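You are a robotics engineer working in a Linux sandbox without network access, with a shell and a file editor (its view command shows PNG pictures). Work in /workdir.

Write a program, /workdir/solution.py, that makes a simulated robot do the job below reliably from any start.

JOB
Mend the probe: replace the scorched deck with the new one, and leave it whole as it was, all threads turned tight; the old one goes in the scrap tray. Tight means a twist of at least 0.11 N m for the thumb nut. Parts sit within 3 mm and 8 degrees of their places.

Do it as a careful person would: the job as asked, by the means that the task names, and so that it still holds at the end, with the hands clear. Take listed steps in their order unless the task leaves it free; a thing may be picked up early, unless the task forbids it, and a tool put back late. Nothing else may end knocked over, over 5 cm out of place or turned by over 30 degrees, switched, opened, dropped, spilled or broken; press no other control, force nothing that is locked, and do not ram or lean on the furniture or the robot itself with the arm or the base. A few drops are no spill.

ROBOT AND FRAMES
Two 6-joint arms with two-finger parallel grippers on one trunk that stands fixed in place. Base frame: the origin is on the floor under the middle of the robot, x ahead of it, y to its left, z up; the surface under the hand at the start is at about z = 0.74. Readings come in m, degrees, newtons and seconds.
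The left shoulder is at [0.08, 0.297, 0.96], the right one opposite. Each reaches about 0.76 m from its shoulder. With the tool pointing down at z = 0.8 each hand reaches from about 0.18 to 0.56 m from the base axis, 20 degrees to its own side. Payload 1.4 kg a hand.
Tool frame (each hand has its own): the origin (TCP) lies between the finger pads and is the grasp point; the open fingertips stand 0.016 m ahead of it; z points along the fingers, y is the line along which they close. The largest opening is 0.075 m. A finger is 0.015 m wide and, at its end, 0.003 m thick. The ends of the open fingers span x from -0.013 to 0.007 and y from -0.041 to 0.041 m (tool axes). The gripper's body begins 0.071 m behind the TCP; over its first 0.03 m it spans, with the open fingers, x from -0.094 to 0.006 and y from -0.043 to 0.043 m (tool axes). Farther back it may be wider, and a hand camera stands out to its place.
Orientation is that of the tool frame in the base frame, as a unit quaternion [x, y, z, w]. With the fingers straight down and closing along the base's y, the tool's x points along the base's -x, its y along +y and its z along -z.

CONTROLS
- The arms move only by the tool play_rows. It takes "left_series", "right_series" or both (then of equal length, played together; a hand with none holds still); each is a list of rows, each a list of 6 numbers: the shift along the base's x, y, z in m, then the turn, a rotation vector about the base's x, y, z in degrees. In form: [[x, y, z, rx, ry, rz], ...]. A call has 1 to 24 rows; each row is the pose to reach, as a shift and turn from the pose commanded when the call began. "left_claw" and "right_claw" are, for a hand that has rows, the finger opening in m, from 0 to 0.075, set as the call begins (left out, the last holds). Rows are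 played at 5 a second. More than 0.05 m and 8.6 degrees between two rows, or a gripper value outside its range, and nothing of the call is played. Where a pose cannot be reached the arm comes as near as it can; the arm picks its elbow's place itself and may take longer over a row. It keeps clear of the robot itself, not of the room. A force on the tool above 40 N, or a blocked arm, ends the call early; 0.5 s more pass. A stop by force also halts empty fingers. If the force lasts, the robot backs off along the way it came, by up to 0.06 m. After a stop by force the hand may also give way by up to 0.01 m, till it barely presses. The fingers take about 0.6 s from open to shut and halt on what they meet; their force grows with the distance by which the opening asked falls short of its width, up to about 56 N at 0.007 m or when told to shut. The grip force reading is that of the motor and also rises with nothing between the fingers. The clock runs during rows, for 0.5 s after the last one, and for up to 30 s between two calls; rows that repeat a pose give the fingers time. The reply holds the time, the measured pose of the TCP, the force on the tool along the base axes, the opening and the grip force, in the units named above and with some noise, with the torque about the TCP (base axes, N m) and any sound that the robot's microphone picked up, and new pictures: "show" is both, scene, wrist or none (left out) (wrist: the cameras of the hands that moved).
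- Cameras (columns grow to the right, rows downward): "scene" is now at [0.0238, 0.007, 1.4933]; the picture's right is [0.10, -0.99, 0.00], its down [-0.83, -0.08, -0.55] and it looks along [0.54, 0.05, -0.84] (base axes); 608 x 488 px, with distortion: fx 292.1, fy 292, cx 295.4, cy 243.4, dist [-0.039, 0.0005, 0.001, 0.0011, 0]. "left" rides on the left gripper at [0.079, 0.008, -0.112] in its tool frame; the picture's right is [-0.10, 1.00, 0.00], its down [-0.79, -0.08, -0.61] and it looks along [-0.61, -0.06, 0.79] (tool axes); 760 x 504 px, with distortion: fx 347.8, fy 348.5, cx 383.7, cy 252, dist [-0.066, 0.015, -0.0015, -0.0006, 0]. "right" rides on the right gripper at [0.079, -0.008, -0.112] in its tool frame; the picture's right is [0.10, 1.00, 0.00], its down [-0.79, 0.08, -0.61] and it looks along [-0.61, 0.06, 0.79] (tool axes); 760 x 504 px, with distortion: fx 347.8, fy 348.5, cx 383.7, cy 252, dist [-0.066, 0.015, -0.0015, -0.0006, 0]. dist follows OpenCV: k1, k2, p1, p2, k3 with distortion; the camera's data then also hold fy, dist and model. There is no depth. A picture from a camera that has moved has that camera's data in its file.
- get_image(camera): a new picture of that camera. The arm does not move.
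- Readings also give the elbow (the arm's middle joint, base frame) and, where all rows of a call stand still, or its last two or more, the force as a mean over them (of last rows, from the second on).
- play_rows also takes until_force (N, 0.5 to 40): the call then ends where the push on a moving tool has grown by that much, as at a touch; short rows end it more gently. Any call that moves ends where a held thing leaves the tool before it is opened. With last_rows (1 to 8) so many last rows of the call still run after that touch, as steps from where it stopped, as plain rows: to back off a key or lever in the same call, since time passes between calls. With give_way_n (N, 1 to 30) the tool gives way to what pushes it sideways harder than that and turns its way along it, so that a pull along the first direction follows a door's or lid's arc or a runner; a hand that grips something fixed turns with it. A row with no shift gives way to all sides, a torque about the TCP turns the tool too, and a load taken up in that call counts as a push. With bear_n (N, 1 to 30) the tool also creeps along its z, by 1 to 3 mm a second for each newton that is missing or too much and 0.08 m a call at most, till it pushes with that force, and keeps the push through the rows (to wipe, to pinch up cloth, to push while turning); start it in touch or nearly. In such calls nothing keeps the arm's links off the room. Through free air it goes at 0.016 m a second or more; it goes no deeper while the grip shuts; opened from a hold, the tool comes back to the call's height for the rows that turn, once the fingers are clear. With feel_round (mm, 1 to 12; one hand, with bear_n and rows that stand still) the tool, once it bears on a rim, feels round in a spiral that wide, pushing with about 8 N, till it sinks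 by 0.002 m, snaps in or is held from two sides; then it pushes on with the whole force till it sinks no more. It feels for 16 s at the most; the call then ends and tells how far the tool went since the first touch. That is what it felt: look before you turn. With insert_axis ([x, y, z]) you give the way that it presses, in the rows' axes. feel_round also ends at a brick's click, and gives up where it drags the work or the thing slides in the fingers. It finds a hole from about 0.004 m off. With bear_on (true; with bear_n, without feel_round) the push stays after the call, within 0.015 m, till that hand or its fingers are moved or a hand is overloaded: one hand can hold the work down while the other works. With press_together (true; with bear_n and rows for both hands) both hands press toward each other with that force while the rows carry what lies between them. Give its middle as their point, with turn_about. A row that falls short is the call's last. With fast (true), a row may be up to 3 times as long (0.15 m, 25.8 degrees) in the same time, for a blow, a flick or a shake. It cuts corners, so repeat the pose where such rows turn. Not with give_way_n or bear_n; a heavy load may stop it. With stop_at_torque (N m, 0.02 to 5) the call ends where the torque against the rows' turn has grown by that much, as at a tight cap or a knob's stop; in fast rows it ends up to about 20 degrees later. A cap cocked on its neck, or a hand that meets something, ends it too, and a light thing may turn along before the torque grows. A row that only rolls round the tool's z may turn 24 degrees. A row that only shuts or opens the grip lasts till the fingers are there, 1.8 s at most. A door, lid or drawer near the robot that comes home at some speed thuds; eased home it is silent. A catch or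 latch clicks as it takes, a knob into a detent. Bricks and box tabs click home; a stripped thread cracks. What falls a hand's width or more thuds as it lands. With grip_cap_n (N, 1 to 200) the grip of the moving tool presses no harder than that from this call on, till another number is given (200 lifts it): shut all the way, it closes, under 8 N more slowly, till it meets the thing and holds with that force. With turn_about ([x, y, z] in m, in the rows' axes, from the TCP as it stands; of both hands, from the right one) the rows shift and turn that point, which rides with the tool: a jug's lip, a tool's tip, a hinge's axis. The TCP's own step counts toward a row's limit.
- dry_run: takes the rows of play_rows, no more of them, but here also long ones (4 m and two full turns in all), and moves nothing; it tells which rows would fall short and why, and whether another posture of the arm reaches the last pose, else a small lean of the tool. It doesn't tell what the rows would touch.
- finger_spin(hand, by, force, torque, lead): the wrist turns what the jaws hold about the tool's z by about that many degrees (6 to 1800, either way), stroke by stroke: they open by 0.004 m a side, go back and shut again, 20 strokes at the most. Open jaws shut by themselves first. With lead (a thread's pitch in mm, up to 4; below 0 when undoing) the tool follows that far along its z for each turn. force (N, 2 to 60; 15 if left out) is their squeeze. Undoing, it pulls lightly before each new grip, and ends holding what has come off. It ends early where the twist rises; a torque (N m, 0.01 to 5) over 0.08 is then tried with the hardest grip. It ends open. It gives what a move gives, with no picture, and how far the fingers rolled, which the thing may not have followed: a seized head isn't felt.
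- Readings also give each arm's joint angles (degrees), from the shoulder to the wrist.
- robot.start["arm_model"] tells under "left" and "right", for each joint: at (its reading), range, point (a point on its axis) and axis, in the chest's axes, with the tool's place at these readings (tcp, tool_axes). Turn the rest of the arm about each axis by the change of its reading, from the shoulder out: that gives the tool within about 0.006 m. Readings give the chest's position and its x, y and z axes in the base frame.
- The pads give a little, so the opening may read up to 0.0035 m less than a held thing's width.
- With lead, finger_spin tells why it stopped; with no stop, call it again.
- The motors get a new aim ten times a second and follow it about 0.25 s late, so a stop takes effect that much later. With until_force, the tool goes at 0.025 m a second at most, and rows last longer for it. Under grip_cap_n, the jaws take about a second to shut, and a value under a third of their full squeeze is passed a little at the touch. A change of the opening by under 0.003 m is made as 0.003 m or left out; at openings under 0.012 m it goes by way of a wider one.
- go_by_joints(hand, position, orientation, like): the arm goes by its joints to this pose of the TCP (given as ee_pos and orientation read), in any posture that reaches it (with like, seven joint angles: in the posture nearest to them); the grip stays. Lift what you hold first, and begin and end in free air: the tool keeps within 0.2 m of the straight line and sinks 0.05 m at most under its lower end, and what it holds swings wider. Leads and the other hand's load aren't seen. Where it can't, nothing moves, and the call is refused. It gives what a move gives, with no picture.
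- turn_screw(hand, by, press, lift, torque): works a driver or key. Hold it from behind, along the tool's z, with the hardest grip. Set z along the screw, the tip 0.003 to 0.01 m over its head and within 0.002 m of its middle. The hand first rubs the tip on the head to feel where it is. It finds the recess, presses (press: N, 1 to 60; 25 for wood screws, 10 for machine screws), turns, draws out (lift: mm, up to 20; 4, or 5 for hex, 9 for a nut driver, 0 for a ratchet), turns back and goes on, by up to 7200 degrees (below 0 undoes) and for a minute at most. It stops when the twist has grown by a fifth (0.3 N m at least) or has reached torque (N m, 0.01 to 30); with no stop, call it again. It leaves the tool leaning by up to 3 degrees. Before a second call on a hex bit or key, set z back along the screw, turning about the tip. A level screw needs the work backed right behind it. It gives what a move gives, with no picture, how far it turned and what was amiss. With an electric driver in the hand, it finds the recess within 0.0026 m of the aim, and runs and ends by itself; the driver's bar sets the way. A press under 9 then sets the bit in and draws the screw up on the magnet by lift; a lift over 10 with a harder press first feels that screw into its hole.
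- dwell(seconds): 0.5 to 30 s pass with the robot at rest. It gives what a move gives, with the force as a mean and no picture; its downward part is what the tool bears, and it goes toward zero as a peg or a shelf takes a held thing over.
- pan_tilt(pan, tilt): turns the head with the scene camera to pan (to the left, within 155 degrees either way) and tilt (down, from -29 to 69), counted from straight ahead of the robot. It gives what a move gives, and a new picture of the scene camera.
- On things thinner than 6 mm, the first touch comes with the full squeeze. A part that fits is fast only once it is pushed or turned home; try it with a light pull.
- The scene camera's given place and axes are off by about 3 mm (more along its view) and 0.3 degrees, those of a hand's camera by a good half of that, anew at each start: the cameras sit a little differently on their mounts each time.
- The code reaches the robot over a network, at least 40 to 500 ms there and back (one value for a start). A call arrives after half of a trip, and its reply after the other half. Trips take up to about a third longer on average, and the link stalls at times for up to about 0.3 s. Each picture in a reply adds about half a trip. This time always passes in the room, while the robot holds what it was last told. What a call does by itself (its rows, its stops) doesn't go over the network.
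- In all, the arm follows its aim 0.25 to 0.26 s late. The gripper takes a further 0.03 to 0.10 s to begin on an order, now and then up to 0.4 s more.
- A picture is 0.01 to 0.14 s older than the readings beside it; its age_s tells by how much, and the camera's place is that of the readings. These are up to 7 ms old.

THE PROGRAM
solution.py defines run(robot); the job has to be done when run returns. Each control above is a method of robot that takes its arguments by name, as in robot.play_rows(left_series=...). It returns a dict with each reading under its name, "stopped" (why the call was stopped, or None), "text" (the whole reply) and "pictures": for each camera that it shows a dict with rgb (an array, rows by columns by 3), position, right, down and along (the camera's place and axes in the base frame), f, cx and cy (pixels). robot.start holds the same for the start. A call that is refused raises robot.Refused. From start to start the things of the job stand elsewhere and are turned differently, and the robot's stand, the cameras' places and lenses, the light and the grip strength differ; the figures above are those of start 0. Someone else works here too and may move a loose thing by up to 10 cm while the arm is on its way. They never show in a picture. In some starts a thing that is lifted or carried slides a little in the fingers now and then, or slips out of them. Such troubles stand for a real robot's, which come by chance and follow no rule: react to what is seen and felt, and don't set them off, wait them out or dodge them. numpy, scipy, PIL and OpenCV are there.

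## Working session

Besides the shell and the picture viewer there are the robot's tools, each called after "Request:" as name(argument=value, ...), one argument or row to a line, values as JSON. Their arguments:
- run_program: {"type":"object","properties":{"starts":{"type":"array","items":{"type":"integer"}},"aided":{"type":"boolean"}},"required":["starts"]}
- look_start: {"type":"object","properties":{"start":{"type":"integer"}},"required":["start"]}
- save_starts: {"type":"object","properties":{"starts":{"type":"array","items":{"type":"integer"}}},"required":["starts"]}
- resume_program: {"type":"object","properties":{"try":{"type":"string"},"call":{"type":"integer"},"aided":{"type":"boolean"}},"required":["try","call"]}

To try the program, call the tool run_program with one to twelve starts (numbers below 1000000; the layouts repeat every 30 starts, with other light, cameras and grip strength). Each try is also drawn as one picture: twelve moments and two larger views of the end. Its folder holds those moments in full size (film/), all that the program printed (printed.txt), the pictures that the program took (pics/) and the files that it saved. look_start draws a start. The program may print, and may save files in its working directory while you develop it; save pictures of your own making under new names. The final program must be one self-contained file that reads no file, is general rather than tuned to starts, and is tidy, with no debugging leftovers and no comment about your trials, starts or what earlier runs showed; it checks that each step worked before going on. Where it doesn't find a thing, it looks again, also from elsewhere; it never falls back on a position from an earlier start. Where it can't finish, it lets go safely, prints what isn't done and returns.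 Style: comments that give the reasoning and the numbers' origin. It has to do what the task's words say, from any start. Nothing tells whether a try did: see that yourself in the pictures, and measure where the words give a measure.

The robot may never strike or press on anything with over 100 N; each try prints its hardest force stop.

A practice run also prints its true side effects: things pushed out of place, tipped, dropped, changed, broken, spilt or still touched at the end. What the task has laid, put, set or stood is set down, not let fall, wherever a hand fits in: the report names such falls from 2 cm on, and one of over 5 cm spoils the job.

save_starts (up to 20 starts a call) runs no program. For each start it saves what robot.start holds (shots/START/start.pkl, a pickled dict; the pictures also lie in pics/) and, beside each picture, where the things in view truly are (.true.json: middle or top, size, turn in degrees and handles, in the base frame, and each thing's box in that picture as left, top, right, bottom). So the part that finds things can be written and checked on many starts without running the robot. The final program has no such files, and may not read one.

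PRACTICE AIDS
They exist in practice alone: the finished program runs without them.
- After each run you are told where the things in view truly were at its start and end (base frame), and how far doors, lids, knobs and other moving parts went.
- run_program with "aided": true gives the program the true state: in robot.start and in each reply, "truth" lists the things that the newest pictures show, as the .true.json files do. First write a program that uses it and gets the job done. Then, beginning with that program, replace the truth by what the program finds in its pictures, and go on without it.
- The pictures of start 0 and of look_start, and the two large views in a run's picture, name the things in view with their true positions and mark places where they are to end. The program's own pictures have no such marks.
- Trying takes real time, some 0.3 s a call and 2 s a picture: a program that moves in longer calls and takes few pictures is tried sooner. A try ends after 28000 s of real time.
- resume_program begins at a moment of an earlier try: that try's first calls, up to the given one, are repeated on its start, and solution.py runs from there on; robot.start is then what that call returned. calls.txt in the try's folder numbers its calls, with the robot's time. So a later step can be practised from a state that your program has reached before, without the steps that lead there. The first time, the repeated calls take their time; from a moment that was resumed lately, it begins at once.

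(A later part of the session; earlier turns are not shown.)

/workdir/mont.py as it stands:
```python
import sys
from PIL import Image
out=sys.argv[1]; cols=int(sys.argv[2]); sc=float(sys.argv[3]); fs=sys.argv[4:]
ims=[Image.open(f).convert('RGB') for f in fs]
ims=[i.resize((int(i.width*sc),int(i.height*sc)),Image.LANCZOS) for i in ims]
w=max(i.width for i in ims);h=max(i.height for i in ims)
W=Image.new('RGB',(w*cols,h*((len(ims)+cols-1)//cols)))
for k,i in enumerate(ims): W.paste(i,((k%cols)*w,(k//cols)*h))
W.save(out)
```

Request:
run_program(
  starts=[2020,2021,2022,2023,2024,2025,2026,2027,2028,2029],
)

```text
start 2020: the program ran to its end; ended at 984 s after 569 calls; force stops 0; side effects: none; picture: runs/042_start2020/film.png
truly, at the start (base frame, m): probe base middle [0.559, 0.286, 0.802], turned -137.0 degrees; new deck middle [0.4, 0.199, 0.749], turned -44.0 degrees; camera deck middle [0.559, 0.286, 0.797], turned -137.0 degrees; compass deck middle [0.559, 0.286, 0.815], turned -137.0 degrees; radio deck middle [0.559, 0.286, 0.833], turned -137.0 degrees; probe shell middle [0.559, 0.286, 0.806], turned -137.0 degrees; probe lid middle [0.559, 0.286, 0.847], turned -137.0 degrees; thumb nut middle [0.559, 0.286, 0.859], turned -137.0 degrees; scorched deck middle [0.559, 0.286, 0.779], turned -137.0 degrees; scrap tray top [0.496, -0.015, 0.744], turned -175.0 degrees; scrap tray middle [0.496, -0.015, 0.752], turned -175.0 degrees; main spar middle [0.59, 0.497, 0.759], turned 0.0 degrees; rear spar middle [0.59, 0.533, 0.758], turned 0.0 degrees; servo rib middle [0.518, 0.594, 0.761], turned -90.0 degrees; spar rest middle [0.59, 0.515, 0.747], turned 0.0 degrees
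truly, at the end (base frame, m): probe base middle [0.564, 0.285, 0.802], turned -139.0 degrees; new deck middle [0.564, 0.285, 0.779], turned -139.0 degrees; camera deck middle [0.565, 0.285, 0.797], turned -138.0 degrees; compass deck middle [0.565, 0.285, 0.815], turned -139.0 degrees; radio deck middle [0.565, 0.285, 0.833], turned -138.0 degrees; probe shell middle [0.564, 0.285, 0.806], turned -136.0 degrees; probe lid middle [0.565, 0.285, 0.847], turned -140.0 degrees; thumb nut middle [0.564, 0.285, 0.859], turned -165.0 degrees; scorched deck middle [0.495, -0.011, 0.753], turned 156.0 degrees; scrap tray top [0.496, -0.015, 0.744], turned -175.0 degrees; servo rib middle [0.518, 0.594, 0.761], turned -90.0 degrees; wing rib middle [0.517, 0.647, 0.76], turned -90.0 degrees; rear spar middle [0.59, 0.533, 0.758], turned 0.0 degrees; main spar middle [0.59, 0.497, 0.759], turned 0.0 degrees; wing rib middle [0.522, 0.684, 0.762], turned -90.0 degrees; rib holder middle [0.522, 0.655, 0.748], turned -90.0 degrees
Trouble: the fingers missed the new deck
Trouble: the fingers missed the new deck
Trouble: the fingers missed the new deck
Trouble: the fingers missed the new deck
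Trouble: the fingers missed the new deck
Done: the new deck is in, the nut is tight and the scorched deck is in the tray.

start 2021: the program ran to its end; ended at 786 s after 408 calls; force stops 0; side effects: none; picture: runs/042_start2021/film.png
truly, at the start (base frame, m): probe base middle [0.498, 0.262, 0.802], turned -56.0 degrees; new deck middle [0.396, 0.298, 0.749], turned 33.0 degrees; camera deck middle [0.498, 0.262, 0.797], turned -56.0 degrees; compass deck middle [0.498, 0.262, 0.815], turned -56.0 degrees; radio deck middle [0.498, 0.262, 0.833], turned -56.0 degrees; probe shell middle [0.498, 0.262, 0.806], turned -56.0 degrees; probe lid middle [0.498, 0.262, 0.847], turned -56.0 degrees; thumb nut middle [0.498, 0.262, 0.859], turned -56.0 degrees; scorched deck middle [0.498, 0.262, 0.779], turned -56.0 degrees; scrap tray top [0.55, 0.06, 0.744], turned -90.0 degrees; scrap tray middle [0.55, 0.06, 0.752], turned -90.0 degrees; main spar middle [0.54, 0.547, 0.759], turned 0.0 degrees; rear spar middle [0.54, 0.583, 0.758], turned 0.0 degrees
truly, at the end (base frame, m): probe base middle [0.503, 0.263, 0.802], turned -54.0 degrees; new deck middle [0.503, 0.263, 0.779], turned -54.0 degrees; camera deck middle [0.503, 0.262, 0.797], turned -55.0 degrees; compass deck middle [0.503, 0.263, 0.815], turned -55.0 degrees; radio deck middle [0.503, 0.263, 0.833], turned -55.0 degrees; probe shell middle [0.502, 0.262, 0.806], turned -54.0 degrees; probe lid middle [0.503, 0.263, 0.847], turned -54.0 degrees; thumb nut middle [0.503, 0.263, 0.859], turned -63.0 degrees; scorched deck middle [0.543, 0.06, 0.753], turned -8.0 degrees; scrap tray top [0.551, 0.061, 0.744], turned -90.0 degrees; main spar middle [0.54, 0.547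, 0.759], turned 0.0 degrees; servo rib middle [0.468, 0.644, 0.761], turned -90.0 degrees; rear spar middle [0.54, 0.583, 0.758], turned 0.0 degrees; wing rib middle [0.467, 0.697, 0.76], turned -90.0 degrees; spar rest middle [0.54, 0.565, 0.747], turned 0.0 degrees; rib holder middle [0.472, 0.705, 0.748], turned -90.0 degrees
Trouble: the fingers may have caught the shell too
Done: the new deck is in, the nut is tight and the scorched deck is in the tray.

start 2022: the program ran to its end; ended at 958 s after 442 calls; force stops 0; side effects: none; picture: runs/042_start2022/film.png
truly, at the start (base frame, m): probe base middle [0.542, 0.29, 0.802], turned -44.0 degrees; new deck middle [0.361, 0.133, 0.749], turned -140.0 degrees; camera deck middle [0.542, 0.29, 0.797], turned -44.0 degrees; compass deck middle [0.542, 0.29, 0.815], turned -44.0 degrees; radio deck middle [0.542, 0.29, 0.833], turned -44.0 degrees; probe shell middle [0.542, 0.29, 0.806], turned -44.0 degrees; probe lid middle [0.542, 0.29, 0.847], turned -44.0 degrees; thumb nut middle [0.542, 0.29, 0.859], turned -44.0 degrees; scorched deck middle [0.542, 0.29, 0.779], turned -44.0 degrees; scrap tray top [0.544, 0.084, 0.744], turned 51.0 degrees; scrap tray middle [0.544, 0.084, 0.752], turned 51.0 degrees
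truly, at the end (base frame, m): probe base middle [0.549, 0.304, 0.802], turned -45.0 degrees; new deck middle [0.549, 0.304, 0.779], turned -46.0 degrees; camera deck middle [0.549, 0.304, 0.797], turned -46.0 degrees; compass deck middle [0.549, 0.304, 0.815], turned -46.0 degrees; radio deck middle [0.549, 0.304, 0.833], turned -48.0 degrees; probe shell middle [0.549, 0.304, 0.806], turned -45.0 degrees; probe lid middle [0.55, 0.304, 0.847], turned -45.0 degrees; thumb nut middle [0.549, 0.304, 0.859], turned 153.0 degrees; scorched deck middle [0.542, 0.084, 0.753], turned -86.0 degrees; scrap tray top [0.544, 0.083, 0.744], turned 51.0 degrees; servo rib middle [0.518, 0.644, 0.761], turned -90.0 degrees; main spar middle [0.59, 0.547, 0.759], turned 0.0 degrees; rear spar middle [0.59, 0.583, 0.758], turned 0.0 degrees; wing rib middle [0.517, 0.697, 0.76], turned -90.0 degrees; spar rest middle [0.59, 0.565, 0.747], turned 0.0 degrees; rib holder middle [0.522, 0.705, 0.748], turned -90.0 degrees
Trouble: the probe comes up with the nut
Done: the new deck is in, the nut is tight and the scorched deck is in the tray.

start 2023: the program ran to its end; ended at 886 s after 440 calls; force stops 0; side effects: none; picture: runs/042_start2023/film.png
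truly, at the start (base frame, m): probe base middle [0.487, 0.176, 0.802], turned -64.0 degrees; new deck middle [0.422, -0.019, 0.749], turned -158.0 degrees; camera deck middle [0.487, 0.176, 0.797], turned -64.0 degrees; compass deck middle [0.487, 0.176, 0.815], turned -64.0 degrees; radio deck middle [0.487, 0.176, 0.833], turned -64.0 degrees; probe shell middle [0.487, 0.176, 0.806], turned -64.0 degrees; probe lid middle [0.487, 0.176, 0.847], turned -64.0 degrees; thumb nut middle [0.487, 0.176, 0.859], turned -64.0 degrees; scorched deck middle [0.487, 0.176, 0.779], turned -64.0 degrees; scrap tray top [0.55, -0.14, 0.744], turned -90.0 degrees; main spar middle [0.54, 0.347, 0.759], turned 0.0 degrees; rear spar middle [0.54, 0.383, 0.758], turned 0.0 degrees; servo rib middle [0.468, 0.444, 0.761], turned -90.0 degrees; spar rest middle [0.54, 0.365, 0.747], turned 0.0 degrees; wing rib middle [0.467, 0.497, 0.76], turned -90.0 degrees; scrap tray middle [0.55, -0.14, 0.752], turned -90.0 degrees
truly, at the end (base frame, m): probe base middle [0.489, 0.173, 0.802], turned -66.0 degrees; new deck middle [0.489, 0.173, 0.779], turned -66.0 degrees; camera deck middle [0.489, 0.173, 0.797], turned -67.0 degrees; compass deck middle [0.489, 0.173, 0.815], turned -67.0 degrees; radio deck middle [0.489, 0.173, 0.833], turned -67.0 degrees; probe shell middle [0.489, 0.173, 0.806], turned -67.0 degrees; probe lid middle [0.489, 0.173, 0.847], turned -66.0 degrees; thumb nut middle [0.489, 0.173, 0.859], turned -88.0 degrees; scorched deck middle [0.547, -0.14, 0.753], turned -71.0 degrees; scrap tray top [0.55, -0.139, 0.744], turned -90.0 degrees; wing rib middle [0.467, 0.497, 0.76], turned -90.0 degrees; servo rib middle [0.468, 0.444, 0.761], turned -90.0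 degrees; wing rib middle [0.472, 0.534, 0.762], turned -90.0 degrees; wing rib middle [0.464, 0.571, 0.759], turned -90.0 degrees; rib holder middle [0.472, 0.505, 0.748], turned -90.0 degrees; rear spar middle [0.54, 0.383, 0.758], turned 0.0 degrees
Done: the new deck is in, the nut is tight and the scorched deck is in the tray.

start 2024: the program ran to its end; ended at 932 s after 459 calls; force stops 0; side effects: none; picture: runs/042_start2024/film.png
truly, at the start (base frame, m): probe base middle [0.521, 0.164, 0.802], turned -34.0 degrees; new deck middle [0.419, 0.236, 0.749], turned -148.0 degrees; camera deck middle [0.521, 0.164, 0.797], turned -34.0 degrees; compass deck middle [0.521, 0.164, 0.815], turned -34.0 degrees; radio deck middle [0.521, 0.164, 0.833], turned -34.0 degrees; probe shell middle [0.521, 0.164, 0.806], turned -34.0 degrees; probe lid middle [0.521, 0.164, 0.847], turned -34.0 degrees; thumb nut middle [0.521, 0.164, 0.859], turned -34.0 degrees; scorched deck middle [0.521, 0.164, 0.779], turned -34.0 degrees; scrap tray top [0.55, 0.01, 0.744], turned -90.0 degrees; scrap tray middle [0.55, 0.01, 0.752], turned -90.0 degrees; main spar middle [0.54, 0.497, 0.759], turned 0.0 degrees; rear spar middle [0.54, 0.533, 0.758], turned 0.0 degrees; spar rest middle [0.54, 0.515, 0.747], turned 0.0 degrees; servo rib middle [0.468, 0.594, 0.761], turned -90.0 degrees
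truly, at the end (base frame, m): probe base middle [0.524, 0.165, 0.802], turned -32.0 degrees; new deck middle [0.523, 0.165, 0.779], turned -33.0 degrees; camera deck middle [0.523, 0.164, 0.797], turned -33.0 degrees; compass deck middle [0.523, 0.165, 0.815], turned -32.0 degrees; radio deck middle [0.523, 0.165, 0.833], turned -33.0 degrees; probe shell middle [0.523, 0.164, 0.806], turned -33.0 degrees; probe lid middle [0.523, 0.164, 0.847], turned -32.0 degrees; thumb nut middle [0.524, 0.165, 0.859], turned -112.0 degrees; scorched deck middle [0.548, 0.01, 0.753], turned -8.0 degrees; scrap tray top [0.55, 0.01, 0.744], turned -90.0 degrees; servo rib middle [0.468, 0.594, 0.761], turned -90.0 degrees; rear spar middle [0.54, 0.533, 0.758], turned 0.0 degrees; main spar middle [0.54, 0.497, 0.759], turned 0.0 degrees; wing rib middle [0.467, 0.647, 0.76], turned -90.0 degrees; wing rib middle [0.472, 0.684, 0.762], turned -90.0 degrees; rib holder middle [0.472, 0.655, 0.748], turned -90.0 degrees
Trouble: the nut does not follow the thread
Done: the new deck is in, the nut is tight and the scorched deck is in the tray.

start 2025: the program ran to its end; ended at 768 s after 419 calls; force stops 0; side effects: none; picture: runs/042_start2025/film.png
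truly, at the start (base frame, m): probe base middle [0.528, 0.197, 0.802], turned -122.0 degrees; new deck middle [0.656, 0.177, 0.749], turned -179.0 degrees; camera deck middle [0.528, 0.197, 0.797], turned -122.0 degrees; compass deck middle [0.528, 0.197, 0.815], turned -122.0 degrees; radio deck middle [0.528, 0.197, 0.833], turned -122.0 degrees; probe shell middle [0.528, 0.197, 0.806], turned -122.0 degrees; probe lid middle [0.528, 0.197, 0.847], turned -122.0 degrees; thumb nut middle [0.528, 0.197, 0.859], turned -122.0 degrees; scorched deck middle [0.528, 0.197, 0.779], turned -122.0 degrees; scrap tray top [0.607, -0.002, 0.744], turned 81.0 degrees; scrap tray middle [0.607, -0.002, 0.752], turned 81.0 degrees
truly, at the end (base frame, m): probe base middle [0.529, 0.19, 0.802], turned -122.0 degrees; new deck middle [0.529, 0.19, 0.779], turned -122.0 degrees; camera deck middle [0.529, 0.19, 0.797], turned -120.0 degrees; compass deck middle [0.529, 0.19, 0.815], turned -120.0 degrees; radio deck middle [0.529, 0.19, 0.833], turned -122.0 degrees; probe shell middle [0.529, 0.19, 0.806], turned -122.0 degrees; probe lid middle [0.529, 0.19, 0.847], turned -123.0 degrees; thumb nut middle [0.529, 0.19, 0.859], turned 0.0 degrees; scorched deck middle [0.603, -0.003, 0.753], turned -113.0 degrees; scrap tray top [0.607, -0.002, 0.744], turned 81.0 degrees; servo rib middle [0.618, 0.544, 0.761], turned -90.0 degrees; wing rib middle [0.617, 0.597, 0.76], turned -90.0 degrees
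Done: the new deck is in, the nut is tight and the scorched deck is in the tray.

start 2026: the program ran to its end; ended at 751 s after 402 calls; force stops 0; side effects: none; picture: runs/042_start2026/film.png
truly, at the start (base frame, m): probe base middle [0.46, -0.071, 0.802], turned -155.0 degrees; new deck middle [0.28, -0.263, 0.749], turned -89.0 degrees; camera deck middle [0.46, -0.071, 0.797], turned -155.0 degrees; compass deck middle [0.46, -0.071, 0.815], turned -156.0 degrees; radio deck middle [0.46, -0.071, 0.833], turned -155.0 degrees; probe shell middle [0.46, -0.071, 0.806], turned -155.0 degrees; probe lid middle [0.46, -0.071, 0.847], turned -155.0 degrees; thumb nut middle [0.46, -0.071, 0.859], turned -155.0 degrees; scorched deck middle [0.46, -0.071, 0.779], turned -155.0 degrees; scrap tray top [0.457, -0.293, 0.744], turned -134.0 degrees; scrap tray middle [0.457, -0.293, 0.752], turned -134.0 degrees; leaflet middle [0.662, -0.433, 0.873], turned -138.0 degrees
truly, at the end (base frame, m): probe base middle [0.462, -0.069, 0.802], turned 155.0 degrees; new deck middle [0.463, -0.069, 0.779], turned 155.0 degrees; camera deck middle [0.462, -0.069, 0.797], turned 155.0 degrees; compass deck middle [0.462, -0.069, 0.815], turned 155.0 degrees; radio deck middle [0.462, -0.069, 0.833], turned 155.0 degrees; probe shell middle [0.462, -0.069, 0.806], turned 155.0 degrees; probe lid middle [0.462, -0.069, 0.847], turned 152.0 degrees; thumb nut middle [0.462, -0.069, 0.859], turned -66.0 degrees; scorched deck middle [0.446, -0.281, 0.753], turned 123.0 degrees; scrap tray top [0.457, -0.293, 0.744], turned -134.0 degrees; scrap tray middle [0.457, -0.293, 0.752], turned -134.0 degrees; leaflet middle [0.662, -0.433,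 0.873], turned -138.0 degrees
Done: the new deck is in, the nut is tight and the scorched deck is in the tray.

start 2027: the program ran to its end; ended at 795 s after 426 calls; force stops 0; side effects: none; picture: runs/042_start2027/film.png
truly, at the start (base frame, m): probe base middle [0.484, 0.071, 0.802], turned -142.0 degrees; new deck middle [0.411, -0.03, 0.749], turned 57.0 degrees; camera deck middle [0.484, 0.071, 0.797], turned -142.0 degrees; compass deck middle [0.484, 0.071, 0.815], turned -142.0 degrees; radio deck middle [0.484, 0.071, 0.833], turned -142.0 degrees; probe shell middle [0.484, 0.071, 0.806], turned -142.0 degrees; probe lid middle [0.484, 0.071, 0.847], turned -142.0 degrees; thumb nut middle [0.484, 0.071, 0.859], turned -142.0 degrees; scorched deck middle [0.484, 0.071, 0.779], turned -142.0 degrees; scrap tray top [0.55, -0.09, 0.744], turned -90.0 degrees; scrap tray middle [0.55, -0.09, 0.752], turned -90.0 degrees; main spar middle [0.54, 0.397, 0.759], turned 0.0 degrees; rear spar middle [0.54, 0.433, 0.758], turned 0.0 degrees; spar rest middle [0.54, 0.415, 0.747], turned 0.0 degrees
truly, at the end (base frame, m): probe base middle [0.487, 0.073, 0.802], turned -142.0 degrees; new deck middle [0.487, 0.073, 0.779], turned -141.0 degrees; camera deck middle [0.487, 0.073, 0.797], turned -141.0 degrees; compass deck middle [0.487, 0.073, 0.815], turned -141.0 degrees; radio deck middle [0.487, 0.073, 0.833], turned -141.0 degrees; probe shell middle [0.487, 0.073, 0.806], turned -143.0 degrees; probe lid middle [0.487, 0.073, 0.847], turned -143.0 degrees; thumb nut middle [0.487, 0.073, 0.859], turned 24.0 degrees; scorched deck middle [0.549, -0.091, 0.753], turned 121.0 degrees; scrap tray top [0.55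, -0.09, 0.744], turned -90.0 degrees; servo rib middle [0.468, 0.494, 0.761], turned -90.0 degrees; wing rib middle [0.467, 0.547, 0.76], turned -90.0 degrees; wing rib middle [0.472, 0.584, 0.762], turned -90.0 degrees; rib holder middle [0.472, 0.555, 0.748], turned -90.0 degrees; wing rib middle [0.464, 0.621, 0.759], turned -90.0 degrees; rear spar middle [0.54, 0.433, 0.758], turned 0.0 degrees
Done: the new deck is in, the nut is tight and the scorched deck is in the tray.

start 2028: the program ran to its end; ended at 891 s after 485 calls; force stops 0; side effects: none; picture: runs/042_start2028/film.png
truly, at the start (base frame, m): probe base middle [0.502, 0.207, 0.802], turned -169.0 degrees; new deck middle [0.477, -0.035, 0.749], turned 117.0 degrees; camera deck middle [0.502, 0.207, 0.797], turned -169.0 degrees; compass deck middle [0.502, 0.207, 0.815], turned -169.0 degrees; radio deck middle [0.502, 0.207, 0.833], turned -169.0 degrees; probe shell middle [0.502, 0.207, 0.806], turned -169.0 degrees; probe lid middle [0.502, 0.207, 0.847], turned -169.0 degrees; thumb nut middle [0.502, 0.207, 0.859], turned -169.0 degrees; scorched deck middle [0.502, 0.207, 0.779], turned -169.0 degrees; scrap tray top [0.643, 0.065, 0.744], turned 109.0 degrees; main spar middle [0.64, 0.397, 0.759], turned 0.0 degrees; servo rib middle [0.568, 0.494, 0.761], turned -90.0 degrees; rear spar middle [0.64, 0.433, 0.758], turned 0.0 degrees; spar rest middle [0.64, 0.415, 0.747], turned 0.0 degrees; wing rib middle [0.567, 0.547, 0.76], turned -90.0 degrees; scrap tray middle [0.643, 0.065, 0.752], turned 109.0 degrees
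truly, at the end (base frame, m): probe base middle [0.502, 0.203, 0.802], turned -171.0 degrees; new deck middle [0.501, 0.203, 0.779], turned -170.0 degrees; camera deck middle [0.502, 0.203, 0.797], turned -172.0 degrees; compass deck middle [0.502, 0.203, 0.815], turned -172.0 degrees; radio deck middle [0.502, 0.203, 0.833], turned -172.0 degrees; probe shell middle [0.502, 0.203, 0.806], turned -170.0 degrees; probe lid middle [0.502, 0.203, 0.847], turned -173.0 degrees; thumb nut middle [0.502, 0.203, 0.859], turned 18.0 degrees; scorched deck middle [0.641, 0.064, 0.753], turned -160.0 degrees; scrap tray top [0.644, 0.065, 0.744], turned 109.0 degrees; servo rib middle [0.568, 0.494, 0.761], turned -90.0 degrees; wing rib middle [0.567, 0.547, 0.76], turned -90.0 degrees; wing rib middle [0.572, 0.584, 0.762], turned -90.0 degrees; wing rib middle [0.564, 0.621, 0.759], turned -90.0 degrees; rib holder middle [0.572, 0.555, 0.748], turned -90.0 degrees; rear spar middle [0.64, 0.433, 0.758], turned 0.0 degrees
Trouble: the probe is not where it was
Done: the new deck is in, the nut is tight and the scorched deck is in the tray.

start 2029: the program ran to its end; ended at 843 s after 450 calls; force stops 0; side effects: none; picture: runs/042_start2029/film.png
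truly, at the start (base frame, m): probe base middle [0.35, 0.154, 0.802], turned -58.0 degrees; new deck middle [0.463, 0.188, 0.749], turned -26.0 degrees; camera deck middle [0.35, 0.154, 0.797], turned -58.0 degrees; compass deck middle [0.35, 0.154, 0.815], turned -58.0 degrees; radio deck middle [0.35, 0.154, 0.833], turned -58.0 degrees; probe shell middle [0.35, 0.154, 0.806], turned -58.0 degrees; probe lid middle [0.35, 0.154, 0.847], turned -58.0 degrees; thumb nut middle [0.35, 0.154, 0.859], turned -58.0 degrees; scorched deck middle [0.35, 0.154, 0.779], turned -58.0 degrees; scrap tray top [0.621, 0.044, 0.744], turned 146.0 degrees; scrap tray middle [0.621, 0.044, 0.752], turned 146.0 degrees
truly, at the end (base frame, m): probe base middle [0.345, 0.149, 0.802], turned -59.0 degrees; new deck middle [0.345, 0.149, 0.779], turned -59.0 degrees; camera deck middle [0.345, 0.149, 0.797], turned -59.0 degrees; compass deck middle [0.345, 0.149, 0.815], turned -60.0 degrees; radio deck middle [0.345, 0.149, 0.833], turned -59.0 degrees; probe shell middle [0.345, 0.15, 0.806], turned -57.0 degrees; probe lid middle [0.345, 0.149, 0.847], turned -59.0 degrees; thumb nut middle [0.345, 0.149, 0.859], turned 156.0 degrees; scorched deck middle [0.616, 0.053, 0.753], turned 7.0 degrees; scrap tray top [0.621, 0.044, 0.744], turned 146.0 degrees; servo rib middle [0.568, 0.594, 0.761], turned -90.0 degrees; wing rib middle [0.567, 0.647, 0.76], turned -90.0 degrees; rear spar middle [0.64, 0.533, 0.758], turned 0.0 degrees; main spar middle [0.64, 0.497, 0.759], turned 0.0 degrees; wing rib middle [0.572, 0.684, 0.762], turned -90.0 degrees; rib holder middle [0.572, 0.655, 0.748], turned -90.0 degrees
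Trouble: the probe comes up with the nut
Done: the new deck is in, the nut is tight and the scorched deck is in the tray.
```

```bash
cd /workdir; grep -n dwell runs/042_start2020/calls.txt; cd runs/042_start2020/pics; F=$(ls | grep png | awk -F_ '$1>=20 && $1<=110' | head -30); echo $F; python3 /workdir/mont.py /tmp/m.png 6 0.34 $F
```

```text
201:201 390.4 s dwell
225:225 424.4 s dwell
250:250 459.1 s dwell
274:274 493.6 s dwell
298:298 527.7 s dwell
568:568 981.6 s dwell
021_left.png 022_left.png 023_left.png 024_left.png 028_left.png 029_left.png 031_left.png 032_left.png 034_left.png 038_scene.png 041_left.png 049_left.png 052_left.png 055_left.png 058_left.png 061_left.png 064_left.png 067_left.png 070_left.png 073_left.png 076_left.png 078_left.png 081_left.png 083_left.png 085_left.png 088_left.png 089_left.png 090_left.png 091_left.png 094_left.png
```

View /workdir/runs/042_start2020/film.png

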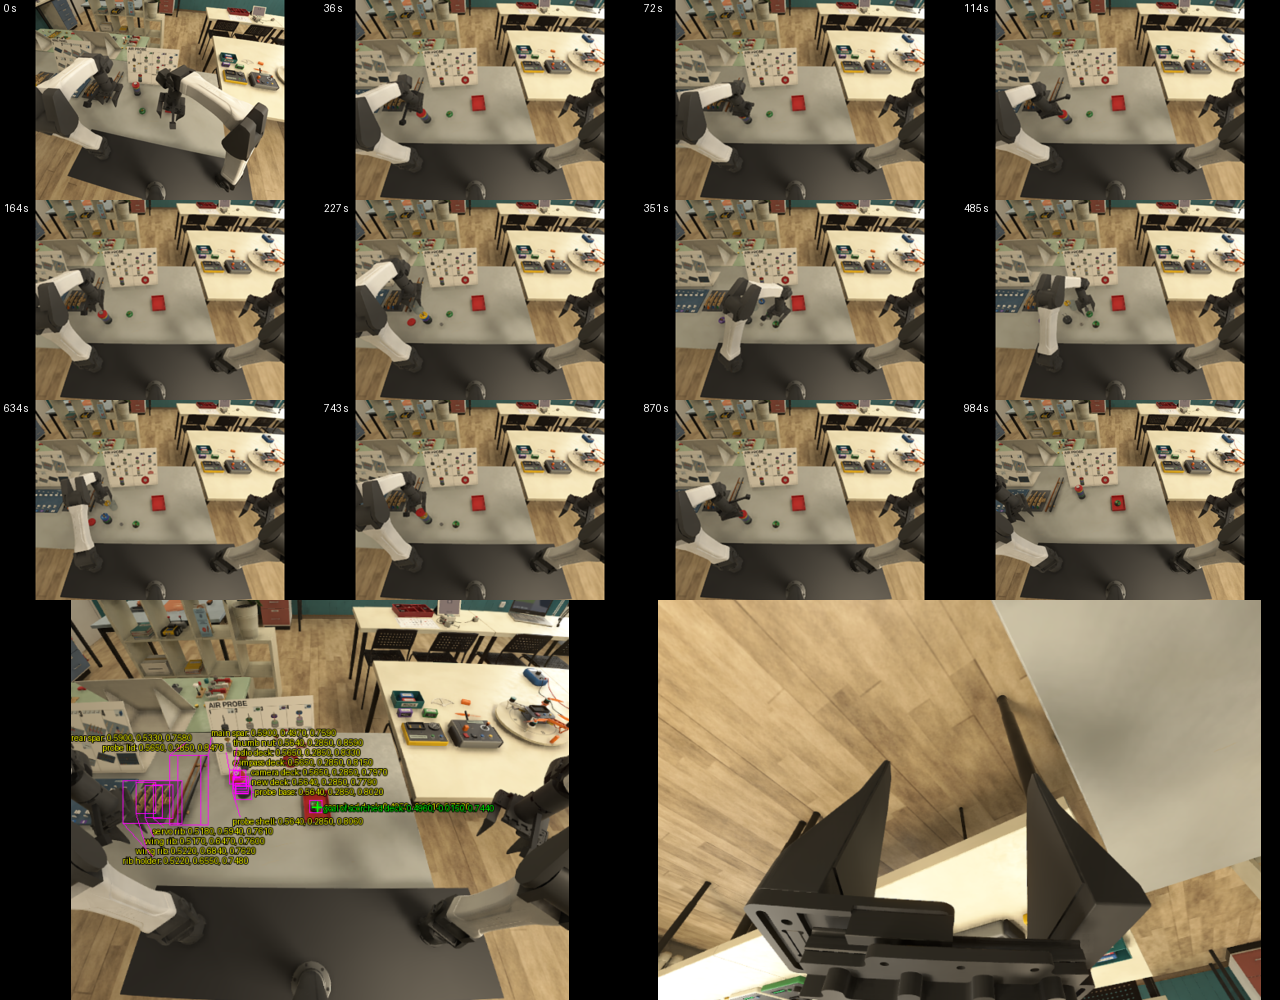

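```bash
cd /workdir/runs/042_start2020/pics; F=$(ls | grep png | awk -F_ '$1>=205 && $1<=262' | head -20); echo $F; python3 /workdir/mont.py /tmp/m.png 4 0.5 $F;  sed -n '176,226p' ../calls.txt | awk '{printf "%s:%s:%s  ", $1,$2,$4}'
```

```text
205_left.png 207_left.png 210_left.png 213_left.png 215_left.png 216_left.png 222_left.png 229_left.png 235_left.png 236_left.png 241_left.png 242_left.png 248_left.png 254_left.png 261_left.png 262_left.png
176:353.1:play_rows  177:356.1:play_rows  178:357.6:play_rows  179:360.2:play_rows  180:361.6:play_rows  181:363.1:play_rows  182:364.4:play_rows  183:365.8:play_rows  184:367.2:play_rows  185:368.6:play_rows  186:369.6:play_rows  187:371.1:play_rows  188:372.5:play_rows  189:373.9:play_rows  190:375.2:play_rows  191:376.6:play_rows  192:377.6:play_rows  193:379.1:play_rows  194:380.5:play_rows  195:381.9:play_rows  196:383.3:play_rows  197:384.7:play_rows  198:385.7:play_rows  199:387.6:play_rows  200:388.8:play_rows  201:390.4:dwell  202:392.0:play_rows  203:394.0:play_rows  204:395.3:play_rows  205:396.9:play_rows  206:398.3:play_rows  207:399.7:play_rows  208:401.1:play_rows  209:402.5:play_rows  210:403.5:play_rows  211:405.0:play_rows  212:406.4:play_rows  213:407.8:play_rows  214:409.2:play_rows  215:410.6:play_rows  216:411.6:play_rows  217:413.1:play_rows  218:414.5:play_rows  219:415.9:play_rows  220:417.3:play_rows  221:418.7:play_rows  222:419.7:play_rows  223:421.6:play_rows  224:422.8:play_rows  225:424.4:dwell  226:426.0:play_rows  
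```

View /tmp/m.png

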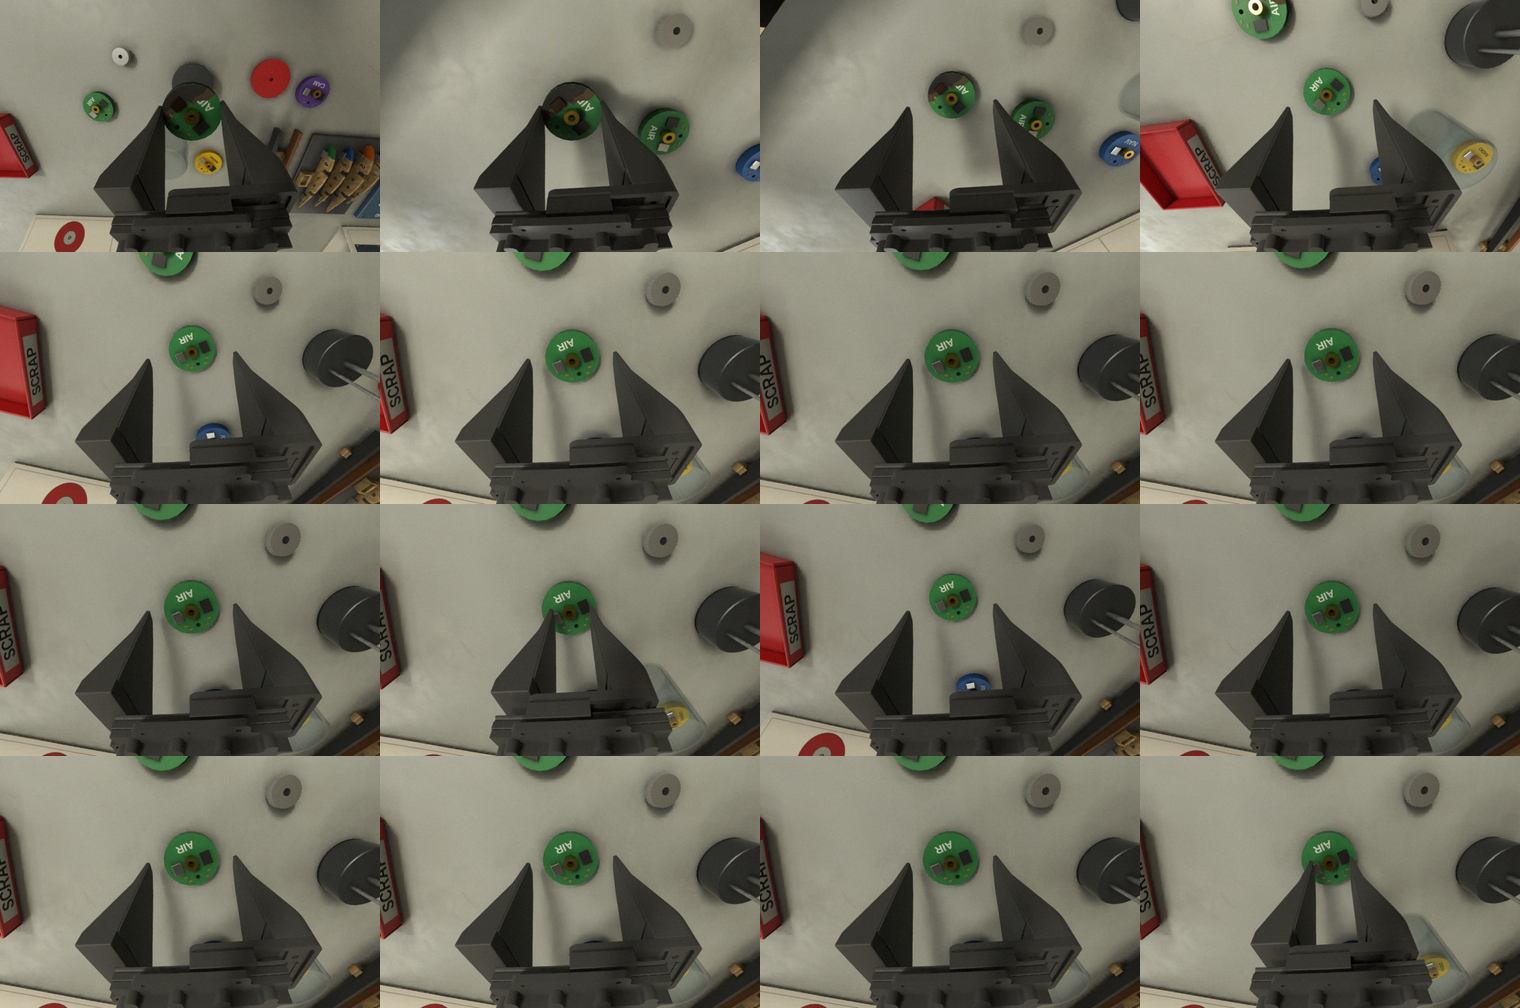

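```bash
cd /workdir && ./dev.sh && cat dev.sh build.sh && cat solution.py | head -40; cat src/e_plan.py
```

```text
#!/bin/sh
# make solution.py the dev driver; optional args are passed to drive()
/workdir/build.sh
cat > /workdir/solution.py <<E2
import sys; sys.path.insert(0,'/workdir/dev'); import drv
def run(robot): drv.drive(robot$1)
E2
#!/bin/sh
cat /workdir/src/*.py > /workdir/dev/main.py
import sys; sys.path.insert(0,'/workdir/dev'); import drv
def run(robot): drv.drive(robot)


# ---------------------------------------------------------------------------------------------
# Choosing grips and places. Costs are in rough units of "one drawback": 90 degrees of swing of
# the hand from straight out, 20 degrees of pitch, or 0.2 m more to travel.
# ---------------------------------------------------------------------------------------------

SWINGS = (0, 20, -20, 45, -45, 70, -70, 95, -95)
STEEPEST = np.array([-32, 49])  # pitched any more, the hand's body or its camera would meet the table
PITCHES = (-20, 0, 15, 27, 37, 44, 49)


def anyhow(arm, pitch, twist):
    """The goal of a part for which any grip will do."""
    return 0.0


def overpitch(pitch):
    return abs(pitch - np.clip(pitch, *STEEPEST))


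def grip_point(part, p, R):
    """Where the TCP must be for the pads to meet the part, standing at p, just above the fingertips."""
    pad = MM * np.array([-4 * R[2, 0], 0, 11.5])
    lowest = (FINGER[2:5] * [1, 0, 1] @ R[2]).min()
    return np.r_[p[:2] - (R @ pad)[:2], p[2] + part.grip - lowest]


def lack(value, wanted):
    return max(wanted - value, 0)


def hindrance(arm, part, p, swing, pitch, others, opening=None):
    """The cost of having the hand on a part at p, and on its way down to it; infinite if it can't be done.
    Places are known to some millimetres only, so the cost rises steeply over the last 10 mm before each limit:
    then what is planned can still be done when the part turns out to stand a little elsewhere."""
    R = orient(arm.bearing(p) + swing, pitch)
    tcp = grip_point(part, p, R)
    q = arm.reach(tcp, R)
    if q is None or any(np.abs(q - barred).max() < rad(12) for barred in arm.barred):
        return np.inf
    way = np.array(arm.above(tcp, R, TABLE + 0.17 + part.fallen * (0.01 + part.face / 2)))
    points = way[:, None] + hand_points(R, opening or part.opening)
    to_trunk = (points[..., 0] - arm.shoulder[0] - np.where(points[..., 2] < 0.87, 0.11, 0.075)).min()
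    to_things = min([thing.gap(points).min() for thing in others], default=1)
    if to_trunk < 0 or to_things < 0.004 or arm.reach(way[-1], R) is None:
        return np.inf
    beyond = tcp + np.outer([0.003, 0.007, 0.012], unit(np.r_[tcp[:2] - arm.shoulder, 0]))
    stretch = lack(deg(arm.plane_angles(tcp, R)[2]), 40) / 25 + 1.5 * sum(arm.reach(b, R) is None for b in beyond)
    sight = np.linspace(tcp, tcp + R @ arm.eye_t, 8)
    hidden = any(thing.gap(sight).min() < 0.003 for thing in others if isinstance(thing, Part))
    return (lack(to_trunk, 0.025) / 0.004 + lack(to_things, 0.025) / 0.006 + lack(to_things, 0.01) / 0.0015
            + stretch + 3 * hidden)
```

Request:
run_program(
  starts=[2020,2024,2022,2026,2028,2029],
  aided=true,
)

```text
start 2020: the program ran to its end; ended at 842 s after 472 calls; force stops 0; side effects: none; picture: runs/043_start2020/film.png
truly, at the start (base frame, m): probe base middle [0.559, 0.286, 0.802], turned -137.0 degrees; new deck middle [0.4, 0.199, 0.749], turned -44.0 degrees; camera deck middle [0.559, 0.286, 0.797], turned -137.0 degrees; compass deck middle [0.559, 0.286, 0.815], turned -137.0 degrees; radio deck middle [0.559, 0.286, 0.833], turned -137.0 degrees; probe shell middle [0.559, 0.286, 0.806], turned -137.0 degrees; probe lid middle [0.559, 0.286, 0.847], turned -137.0 degrees; thumb nut middle [0.559, 0.286, 0.859], turned -137.0 degrees; scorched deck middle [0.559, 0.286, 0.779], turned -137.0 degrees; scrap tray top [0.496, -0.015, 0.744], turned -175.0 degrees; scrap tray middle [0.496, -0.015, 0.752], turned -175.0 degrees; main spar middle [0.59, 0.497, 0.759], turned 0.0 degrees; rear spar middle [0.59, 0.533, 0.758], turned 0.0 degrees; servo rib middle [0.518, 0.594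, 0.761], turned -90.0 degrees; spar rest middle [0.59, 0.515, 0.747], turned 0.0 degrees
truly, at the end (base frame, m): probe base middle [0.566, 0.288, 0.802], turned -135.0 degrees; new deck middle [0.566, 0.288, 0.779], turned -135.0 degrees; camera deck middle [0.566, 0.288, 0.797], turned -134.0 degrees; compass deck middle [0.566, 0.288, 0.815], turned -135.0 degrees; radio deck middle [0.566, 0.288, 0.833], turned -135.0 degrees; probe shell middle [0.566, 0.288, 0.806], turned -141.0 degrees; probe lid middle [0.566, 0.288, 0.847], turned -135.0 degrees; thumb nut middle [0.566, 0.288, 0.859], turned -11.0 degrees; scorched deck middle [0.497, -0.011, 0.753], turned 138.0 degrees; scrap tray top [0.495, -0.016, 0.744], turned -175.0 degrees; servo rib middle [0.518, 0.594, 0.761], turned -90.0 degrees; wing rib middle [0.517, 0.647, 0.76], turned -90.0 degrees; rear spar middle [0.59, 0.533, 0.758], turned 0.0 degrees; main spar middle [0.59, 0.497, 0.759], turned 0.0 degrees; wing rib middle [0.522, 0.684, 0.762], turned -90.0 degrees; rib holder middle [0.522, 0.655, 0.748], turned -90.0 degrees
Trouble: the fingers missed the new deck
Trouble: the fingers missed the new deck
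Done t 837.1 wall 1253

start 2024: the program ran to its end; ended at 851 s after 464 calls; force stops 0; side effects: none; picture: runs/043_start2024/film.png
truly, at the start (base frame, m): probe base middle [0.521, 0.164, 0.802], turned -34.0 degrees; new deck middle [0.419, 0.236, 0.749], turned -148.0 degrees; camera deck middle [0.521, 0.164, 0.797], turned -34.0 degrees; compass deck middle [0.521, 0.164, 0.815], turned -34.0 degrees; radio deck middle [0.521, 0.164, 0.833], turned -34.0 degrees; probe shell middle [0.521, 0.164, 0.806], turned -34.0 degrees; probe lid middle [0.521, 0.164, 0.847], turned -34.0 degrees; thumb nut middle [0.521, 0.164, 0.859], turned -34.0 degrees; scorched deck middle [0.521, 0.164, 0.779], turned -34.0 degrees; scrap tray top [0.55, 0.01, 0.744], turned -90.0 degrees; scrap tray middle [0.55, 0.01, 0.752], turned -90.0 degrees; main spar middle [0.54, 0.497, 0.759], turned 0.0 degrees; rear spar middle [0.54, 0.533, 0.758], turned 0.0 degrees; spar rest middle [0.54, 0.515, 0.747], turned 0.0 degrees; servo rib middle [0.468, 0.594, 0.761], turned -90.0 degrees
truly, at the end (base frame, m): probe base middle [0.522, 0.167, 0.802], turned -36.0 degrees; new deck middle [0.522, 0.167, 0.779], turned -36.0 degrees; camera deck middle [0.522, 0.167, 0.797], turned -36.0 degrees; compass deck middle [0.522, 0.167, 0.815], turned -36.0 degrees; radio deck middle [0.522, 0.167, 0.833], turned -36.0 degrees; probe shell middle [0.522, 0.167, 0.806], turned -36.0 degrees; probe lid middle [0.522, 0.166, 0.847], turned -34.0 degrees; thumb nut middle [0.522, 0.167, 0.859], turned -24.0 degrees; scorched deck middle [0.547, 0.012, 0.753], turned -11.0 degrees; scrap tray top [0.55, 0.01, 0.744], turned -90.0 degrees; servo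 rib middle [0.468, 0.594, 0.761], turned -90.0 degrees; rear spar middle [0.54, 0.533, 0.758], turned 0.0 degrees; main spar middle [0.54, 0.497, 0.759], turned 0.0 degrees; wing rib middle [0.467, 0.647, 0.76], turned -90.0 degrees; wing rib middle [0.472, 0.684, 0.762], turned -90.0 degrees; rib holder middle [0.472, 0.655, 0.748], turned -90.0 degrees
Done t 846.3 wall 1252

start 2022: the program ran to its end; ended at 880 s after 399 calls; force stops 0; side effects: none; picture: runs/043_start2022/film.png
truly, at the start (base frame, m): probe base middle [0.542, 0.29, 0.802], turned -44.0 degrees; new deck middle [0.361, 0.133, 0.749], turned -140.0 degrees; camera deck middle [0.542, 0.29, 0.797], turned -44.0 degrees; compass deck middle [0.542, 0.29, 0.815], turned -44.0 degrees; radio deck middle [0.542, 0.29, 0.833], turned -44.0 degrees; probe shell middle [0.542, 0.29, 0.806], turned -44.0 degrees; probe lid middle [0.542, 0.29, 0.847], turned -44.0 degrees; thumb nut middle [0.542, 0.29, 0.859], turned -44.0 degrees; scorched deck middle [0.542, 0.29, 0.779], turned -44.0 degrees; scrap tray top [0.544, 0.084, 0.744], turned 51.0 degrees; scrap tray middle [0.544, 0.084, 0.752], turned 51.0 degrees
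truly, at the end (base frame, m): probe base middle [0.55, 0.306, 0.802], turned -36.0 degrees; new deck middle [0.549, 0.306, 0.779], turned -37.0 degrees; camera deck middle [0.55, 0.306, 0.797], turned -38.0 degrees; compass deck middle [0.55, 0.306, 0.815], turned -38.0 degrees; radio deck middle [0.55, 0.306, 0.833], turned -36.0 degrees; probe shell middle [0.549, 0.305, 0.806], turned -38.0 degrees; probe lid middle [0.55, 0.306, 0.847], turned -37.0 degrees; thumb nut middle [0.55, 0.306, 0.859], turned -66.0 degrees; scorched deck middle [0.544, 0.084, 0.753], turned -85.0 degrees; scrap tray top [0.543, 0.082, 0.744], turned 51.0 degrees; servo rib middle [0.518, 0.644, 0.761], turned -90.0 degrees; main spar middle [0.59, 0.547, 0.759], turned 0.0 degrees; rear spar middle [0.59, 0.583, 0.758], turned 0.0 degrees; wing rib middle [0.517, 0.697, 0.76], turned -90.0 degrees; spar rest middle [0.59, 0.565, 0.747], turned 0.0 degrees; rib holder middle [0.522, 0.705, 0.748], turned -90.0 degrees
Trouble: the left arm was stopped: stopped in row 7 (left hand): the held thing left the tool; the commanded pose is now the measured one
Done t 875.1 wall 1399

start 2026: the program ran to its end; ended at 728 s after 384 calls; force stops 0; side effects: none; picture: runs/043_start2026/film.png
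truly, at the start (base frame, m): probe base middle [0.46, -0.071, 0.802], turned -155.0 degrees; new deck middle [0.28, -0.263, 0.749], turned -89.0 degrees; camera deck middle [0.46, -0.071, 0.797], turned -155.0 degrees; compass deck middle [0.46, -0.071, 0.815], turned -156.0 degrees; radio deck middle [0.46, -0.071, 0.833], turned -155.0 degrees; probe shell middle [0.46, -0.071, 0.806], turned -155.0 degrees; probe lid middle [0.46, -0.071, 0.847], turned -155.0 degrees; thumb nut middle [0.46, -0.071, 0.859], turned -155.0 degrees; scorched deck middle [0.46, -0.071, 0.779], turned -155.0 degrees; scrap tray top [0.457, -0.293, 0.744], turned -134.0 degrees; scrap tray middle [0.457, -0.293, 0.752], turned -134.0 degrees; leaflet middle [0.662, -0.433, 0.873], turned -138.0 degrees
truly, at the end (base frame, m): probe base middle [0.462, -0.071, 0.802], turned -158.0 degrees; new deck middle [0.461, -0.071, 0.779], turned -157.0 degrees; camera deck middle [0.461, -0.07, 0.797], turned -158.0 degrees; compass deck middle [0.461, -0.071, 0.815], turned -158.0 degrees; radio deck middle [0.461, -0.071, 0.833], turned -158.0 degrees; probe shell middle [0.461, -0.07, 0.806], turned -158.0 degrees; probe lid middle [0.462, -0.07, 0.847], turned -158.0 degrees; thumb nut middle [0.462, -0.071, 0.859], turned -13.0 degrees; scorched deck middle [0.442, -0.284, 0.753], turned 122.0 degrees; scrap tray top [0.455, -0.294, 0.744], turned -133.0 degrees; scrap tray middle [0.455, -0.294, 0.752], turned -133.0 degrees; leaflet middle [0.662, -0.433, 0.873], turned -138.0 degrees
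Done t 718.9 wall 1117

start 2028: the program ran to its end; ended at 808 s after 440 calls; force stops 0; side effects: none; picture: runs/043_start2028/film.png
truly, at the start (base frame, m): probe base middle [0.502, 0.207, 0.802], turned -169.0 degrees; new deck middle [0.477, -0.035, 0.749], turned 117.0 degrees; camera deck middle [0.502, 0.207, 0.797], turned -169.0 degrees; compass deck middle [0.502, 0.207, 0.815], turned -169.0 degrees; radio deck middle [0.502, 0.207, 0.833], turned -169.0 degrees; probe shell middle [0.502, 0.207, 0.806], turned -169.0 degrees; probe lid middle [0.502, 0.207, 0.847], turned -169.0 degrees; thumb nut middle [0.502, 0.207, 0.859], turned -169.0 degrees; scorched deck middle [0.502, 0.207, 0.779], turned -169.0 degrees; scrap tray top [0.643, 0.065, 0.744], turned 109.0 degrees; main spar middle [0.64, 0.397, 0.759], turned 0.0 degrees; servo rib middle [0.568, 0.494, 0.761], turned -90.0 degrees; rear spar middle [0.64, 0.433, 0.758], turned 0.0 degrees; spar rest middle [0.64, 0.415, 0.747], turned 0.0 degrees; wing rib middle [0.567, 0.547, 0.76], turned -90.0 degrees; scrap tray middle [0.643, 0.065, 0.752], turned 109.0 degrees
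truly, at the end (base frame, m): probe base middle [0.503, 0.205, 0.802], turned -170.0 degrees; new deck middle [0.503, 0.205, 0.779], turned -171.0 degrees; camera deck middle [0.503, 0.205, 0.797], turned -171.0 degrees; compass deck middle [0.503, 0.205, 0.815], turned -171.0 degrees; radio deck middle [0.503, 0.205, 0.833], turned -171.0 degrees; probe shell middle [0.503, 0.205, 0.806], turned -169.0 degrees; probe lid middle [0.503, 0.205, 0.847], turned -171.0 degrees; thumb nut middle [0.503, 0.205, 0.859], turned -34.0 degrees; scorched deck middle [0.64, 0.065, 0.753], turned -159.0 degrees; scrap tray top [0.643, 0.065, 0.744], turned 109.0 degrees; servo rib middle [0.568, 0.494, 0.761], turned -90.0 degrees; wing rib middle [0.567, 0.547, 0.76], turned -90.0 degrees; wing rib middle [0.572, 0.584, 0.762], turned -90.0 degrees; rib holder middle [0.572, 0.555, 0.748], turned -90.0 degrees; wing rib middle [0.564, 0.621, 0.759], turned -90.0 degrees; rear spar middle [0.64, 0.433, 0.758], turned 0.0 degrees
Done t 802.5 wall 1154

start 2029: the program ran to its end; ended at 808 s after 438 calls; force stops 0; side effects: none; picture: runs/043_start2029/film.png
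truly, at the start (base frame, m): probe base middle [0.35, 0.154, 0.802], turned -58.0 degrees; new deck middle [0.463, 0.188, 0.749], turned -26.0 degrees; camera deck middle [0.35, 0.154, 0.797], turned -58.0 degrees; compass deck middle [0.35, 0.154, 0.815], turned -58.0 degrees; radio deck middle [0.35, 0.154, 0.833], turned -58.0 degrees; probe shell middle [0.35, 0.154, 0.806], turned -58.0 degrees; probe lid middle [0.35, 0.154, 0.847], turned -58.0 degrees; thumb nut middle [0.35, 0.154, 0.859], turned -58.0 degrees; scorched deck middle [0.35, 0.154, 0.779], turned -58.0 degrees; scrap tray top [0.621, 0.044, 0.744], turned 146.0 degrees; scrap tray middle [0.621, 0.044, 0.752], turned 146.0 degrees
truly, at the end (base frame, m): probe base middle [0.345, 0.15, 0.802], turned -56.0 degrees; new deck middle [0.345, 0.15, 0.779], turned -55.0 degrees; camera deck middle [0.345, 0.15, 0.797], turned -55.0 degrees; compass deck middle [0.345, 0.15, 0.815], turned -56.0 degrees; probe shell middle [0.344, 0.15, 0.806], turned -55.0 degrees; probe lid middle [0.344, 0.15, 0.847], turned -55.0 degrees; thumb nut middle [0.345, 0.15, 0.859], turned 92.0 degrees; scorched deck middle [0.619, 0.055, 0.753], turned 9.0 degrees; scrap tray top [0.621, 0.044, 0.744], turned 146.0 degrees; servo rib middle [0.568, 0.594, 0.761], turned -90.0 degrees; wing rib middle [0.567, 0.647, 0.76], turned -90.0 degrees; rear spar middle [0.64, 0.533, 0.758], turned 0.0 degrees; main spar middle [0.64, 0.497, 0.759], turned 0.0 degrees; wing rib middle [0.572, 0.684, 0.762], turned -90.0 degrees; rib holder middle [0.572, 0.655, 0.748], turned -90.0 degrees
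Done t 803.5 wall 1241
```

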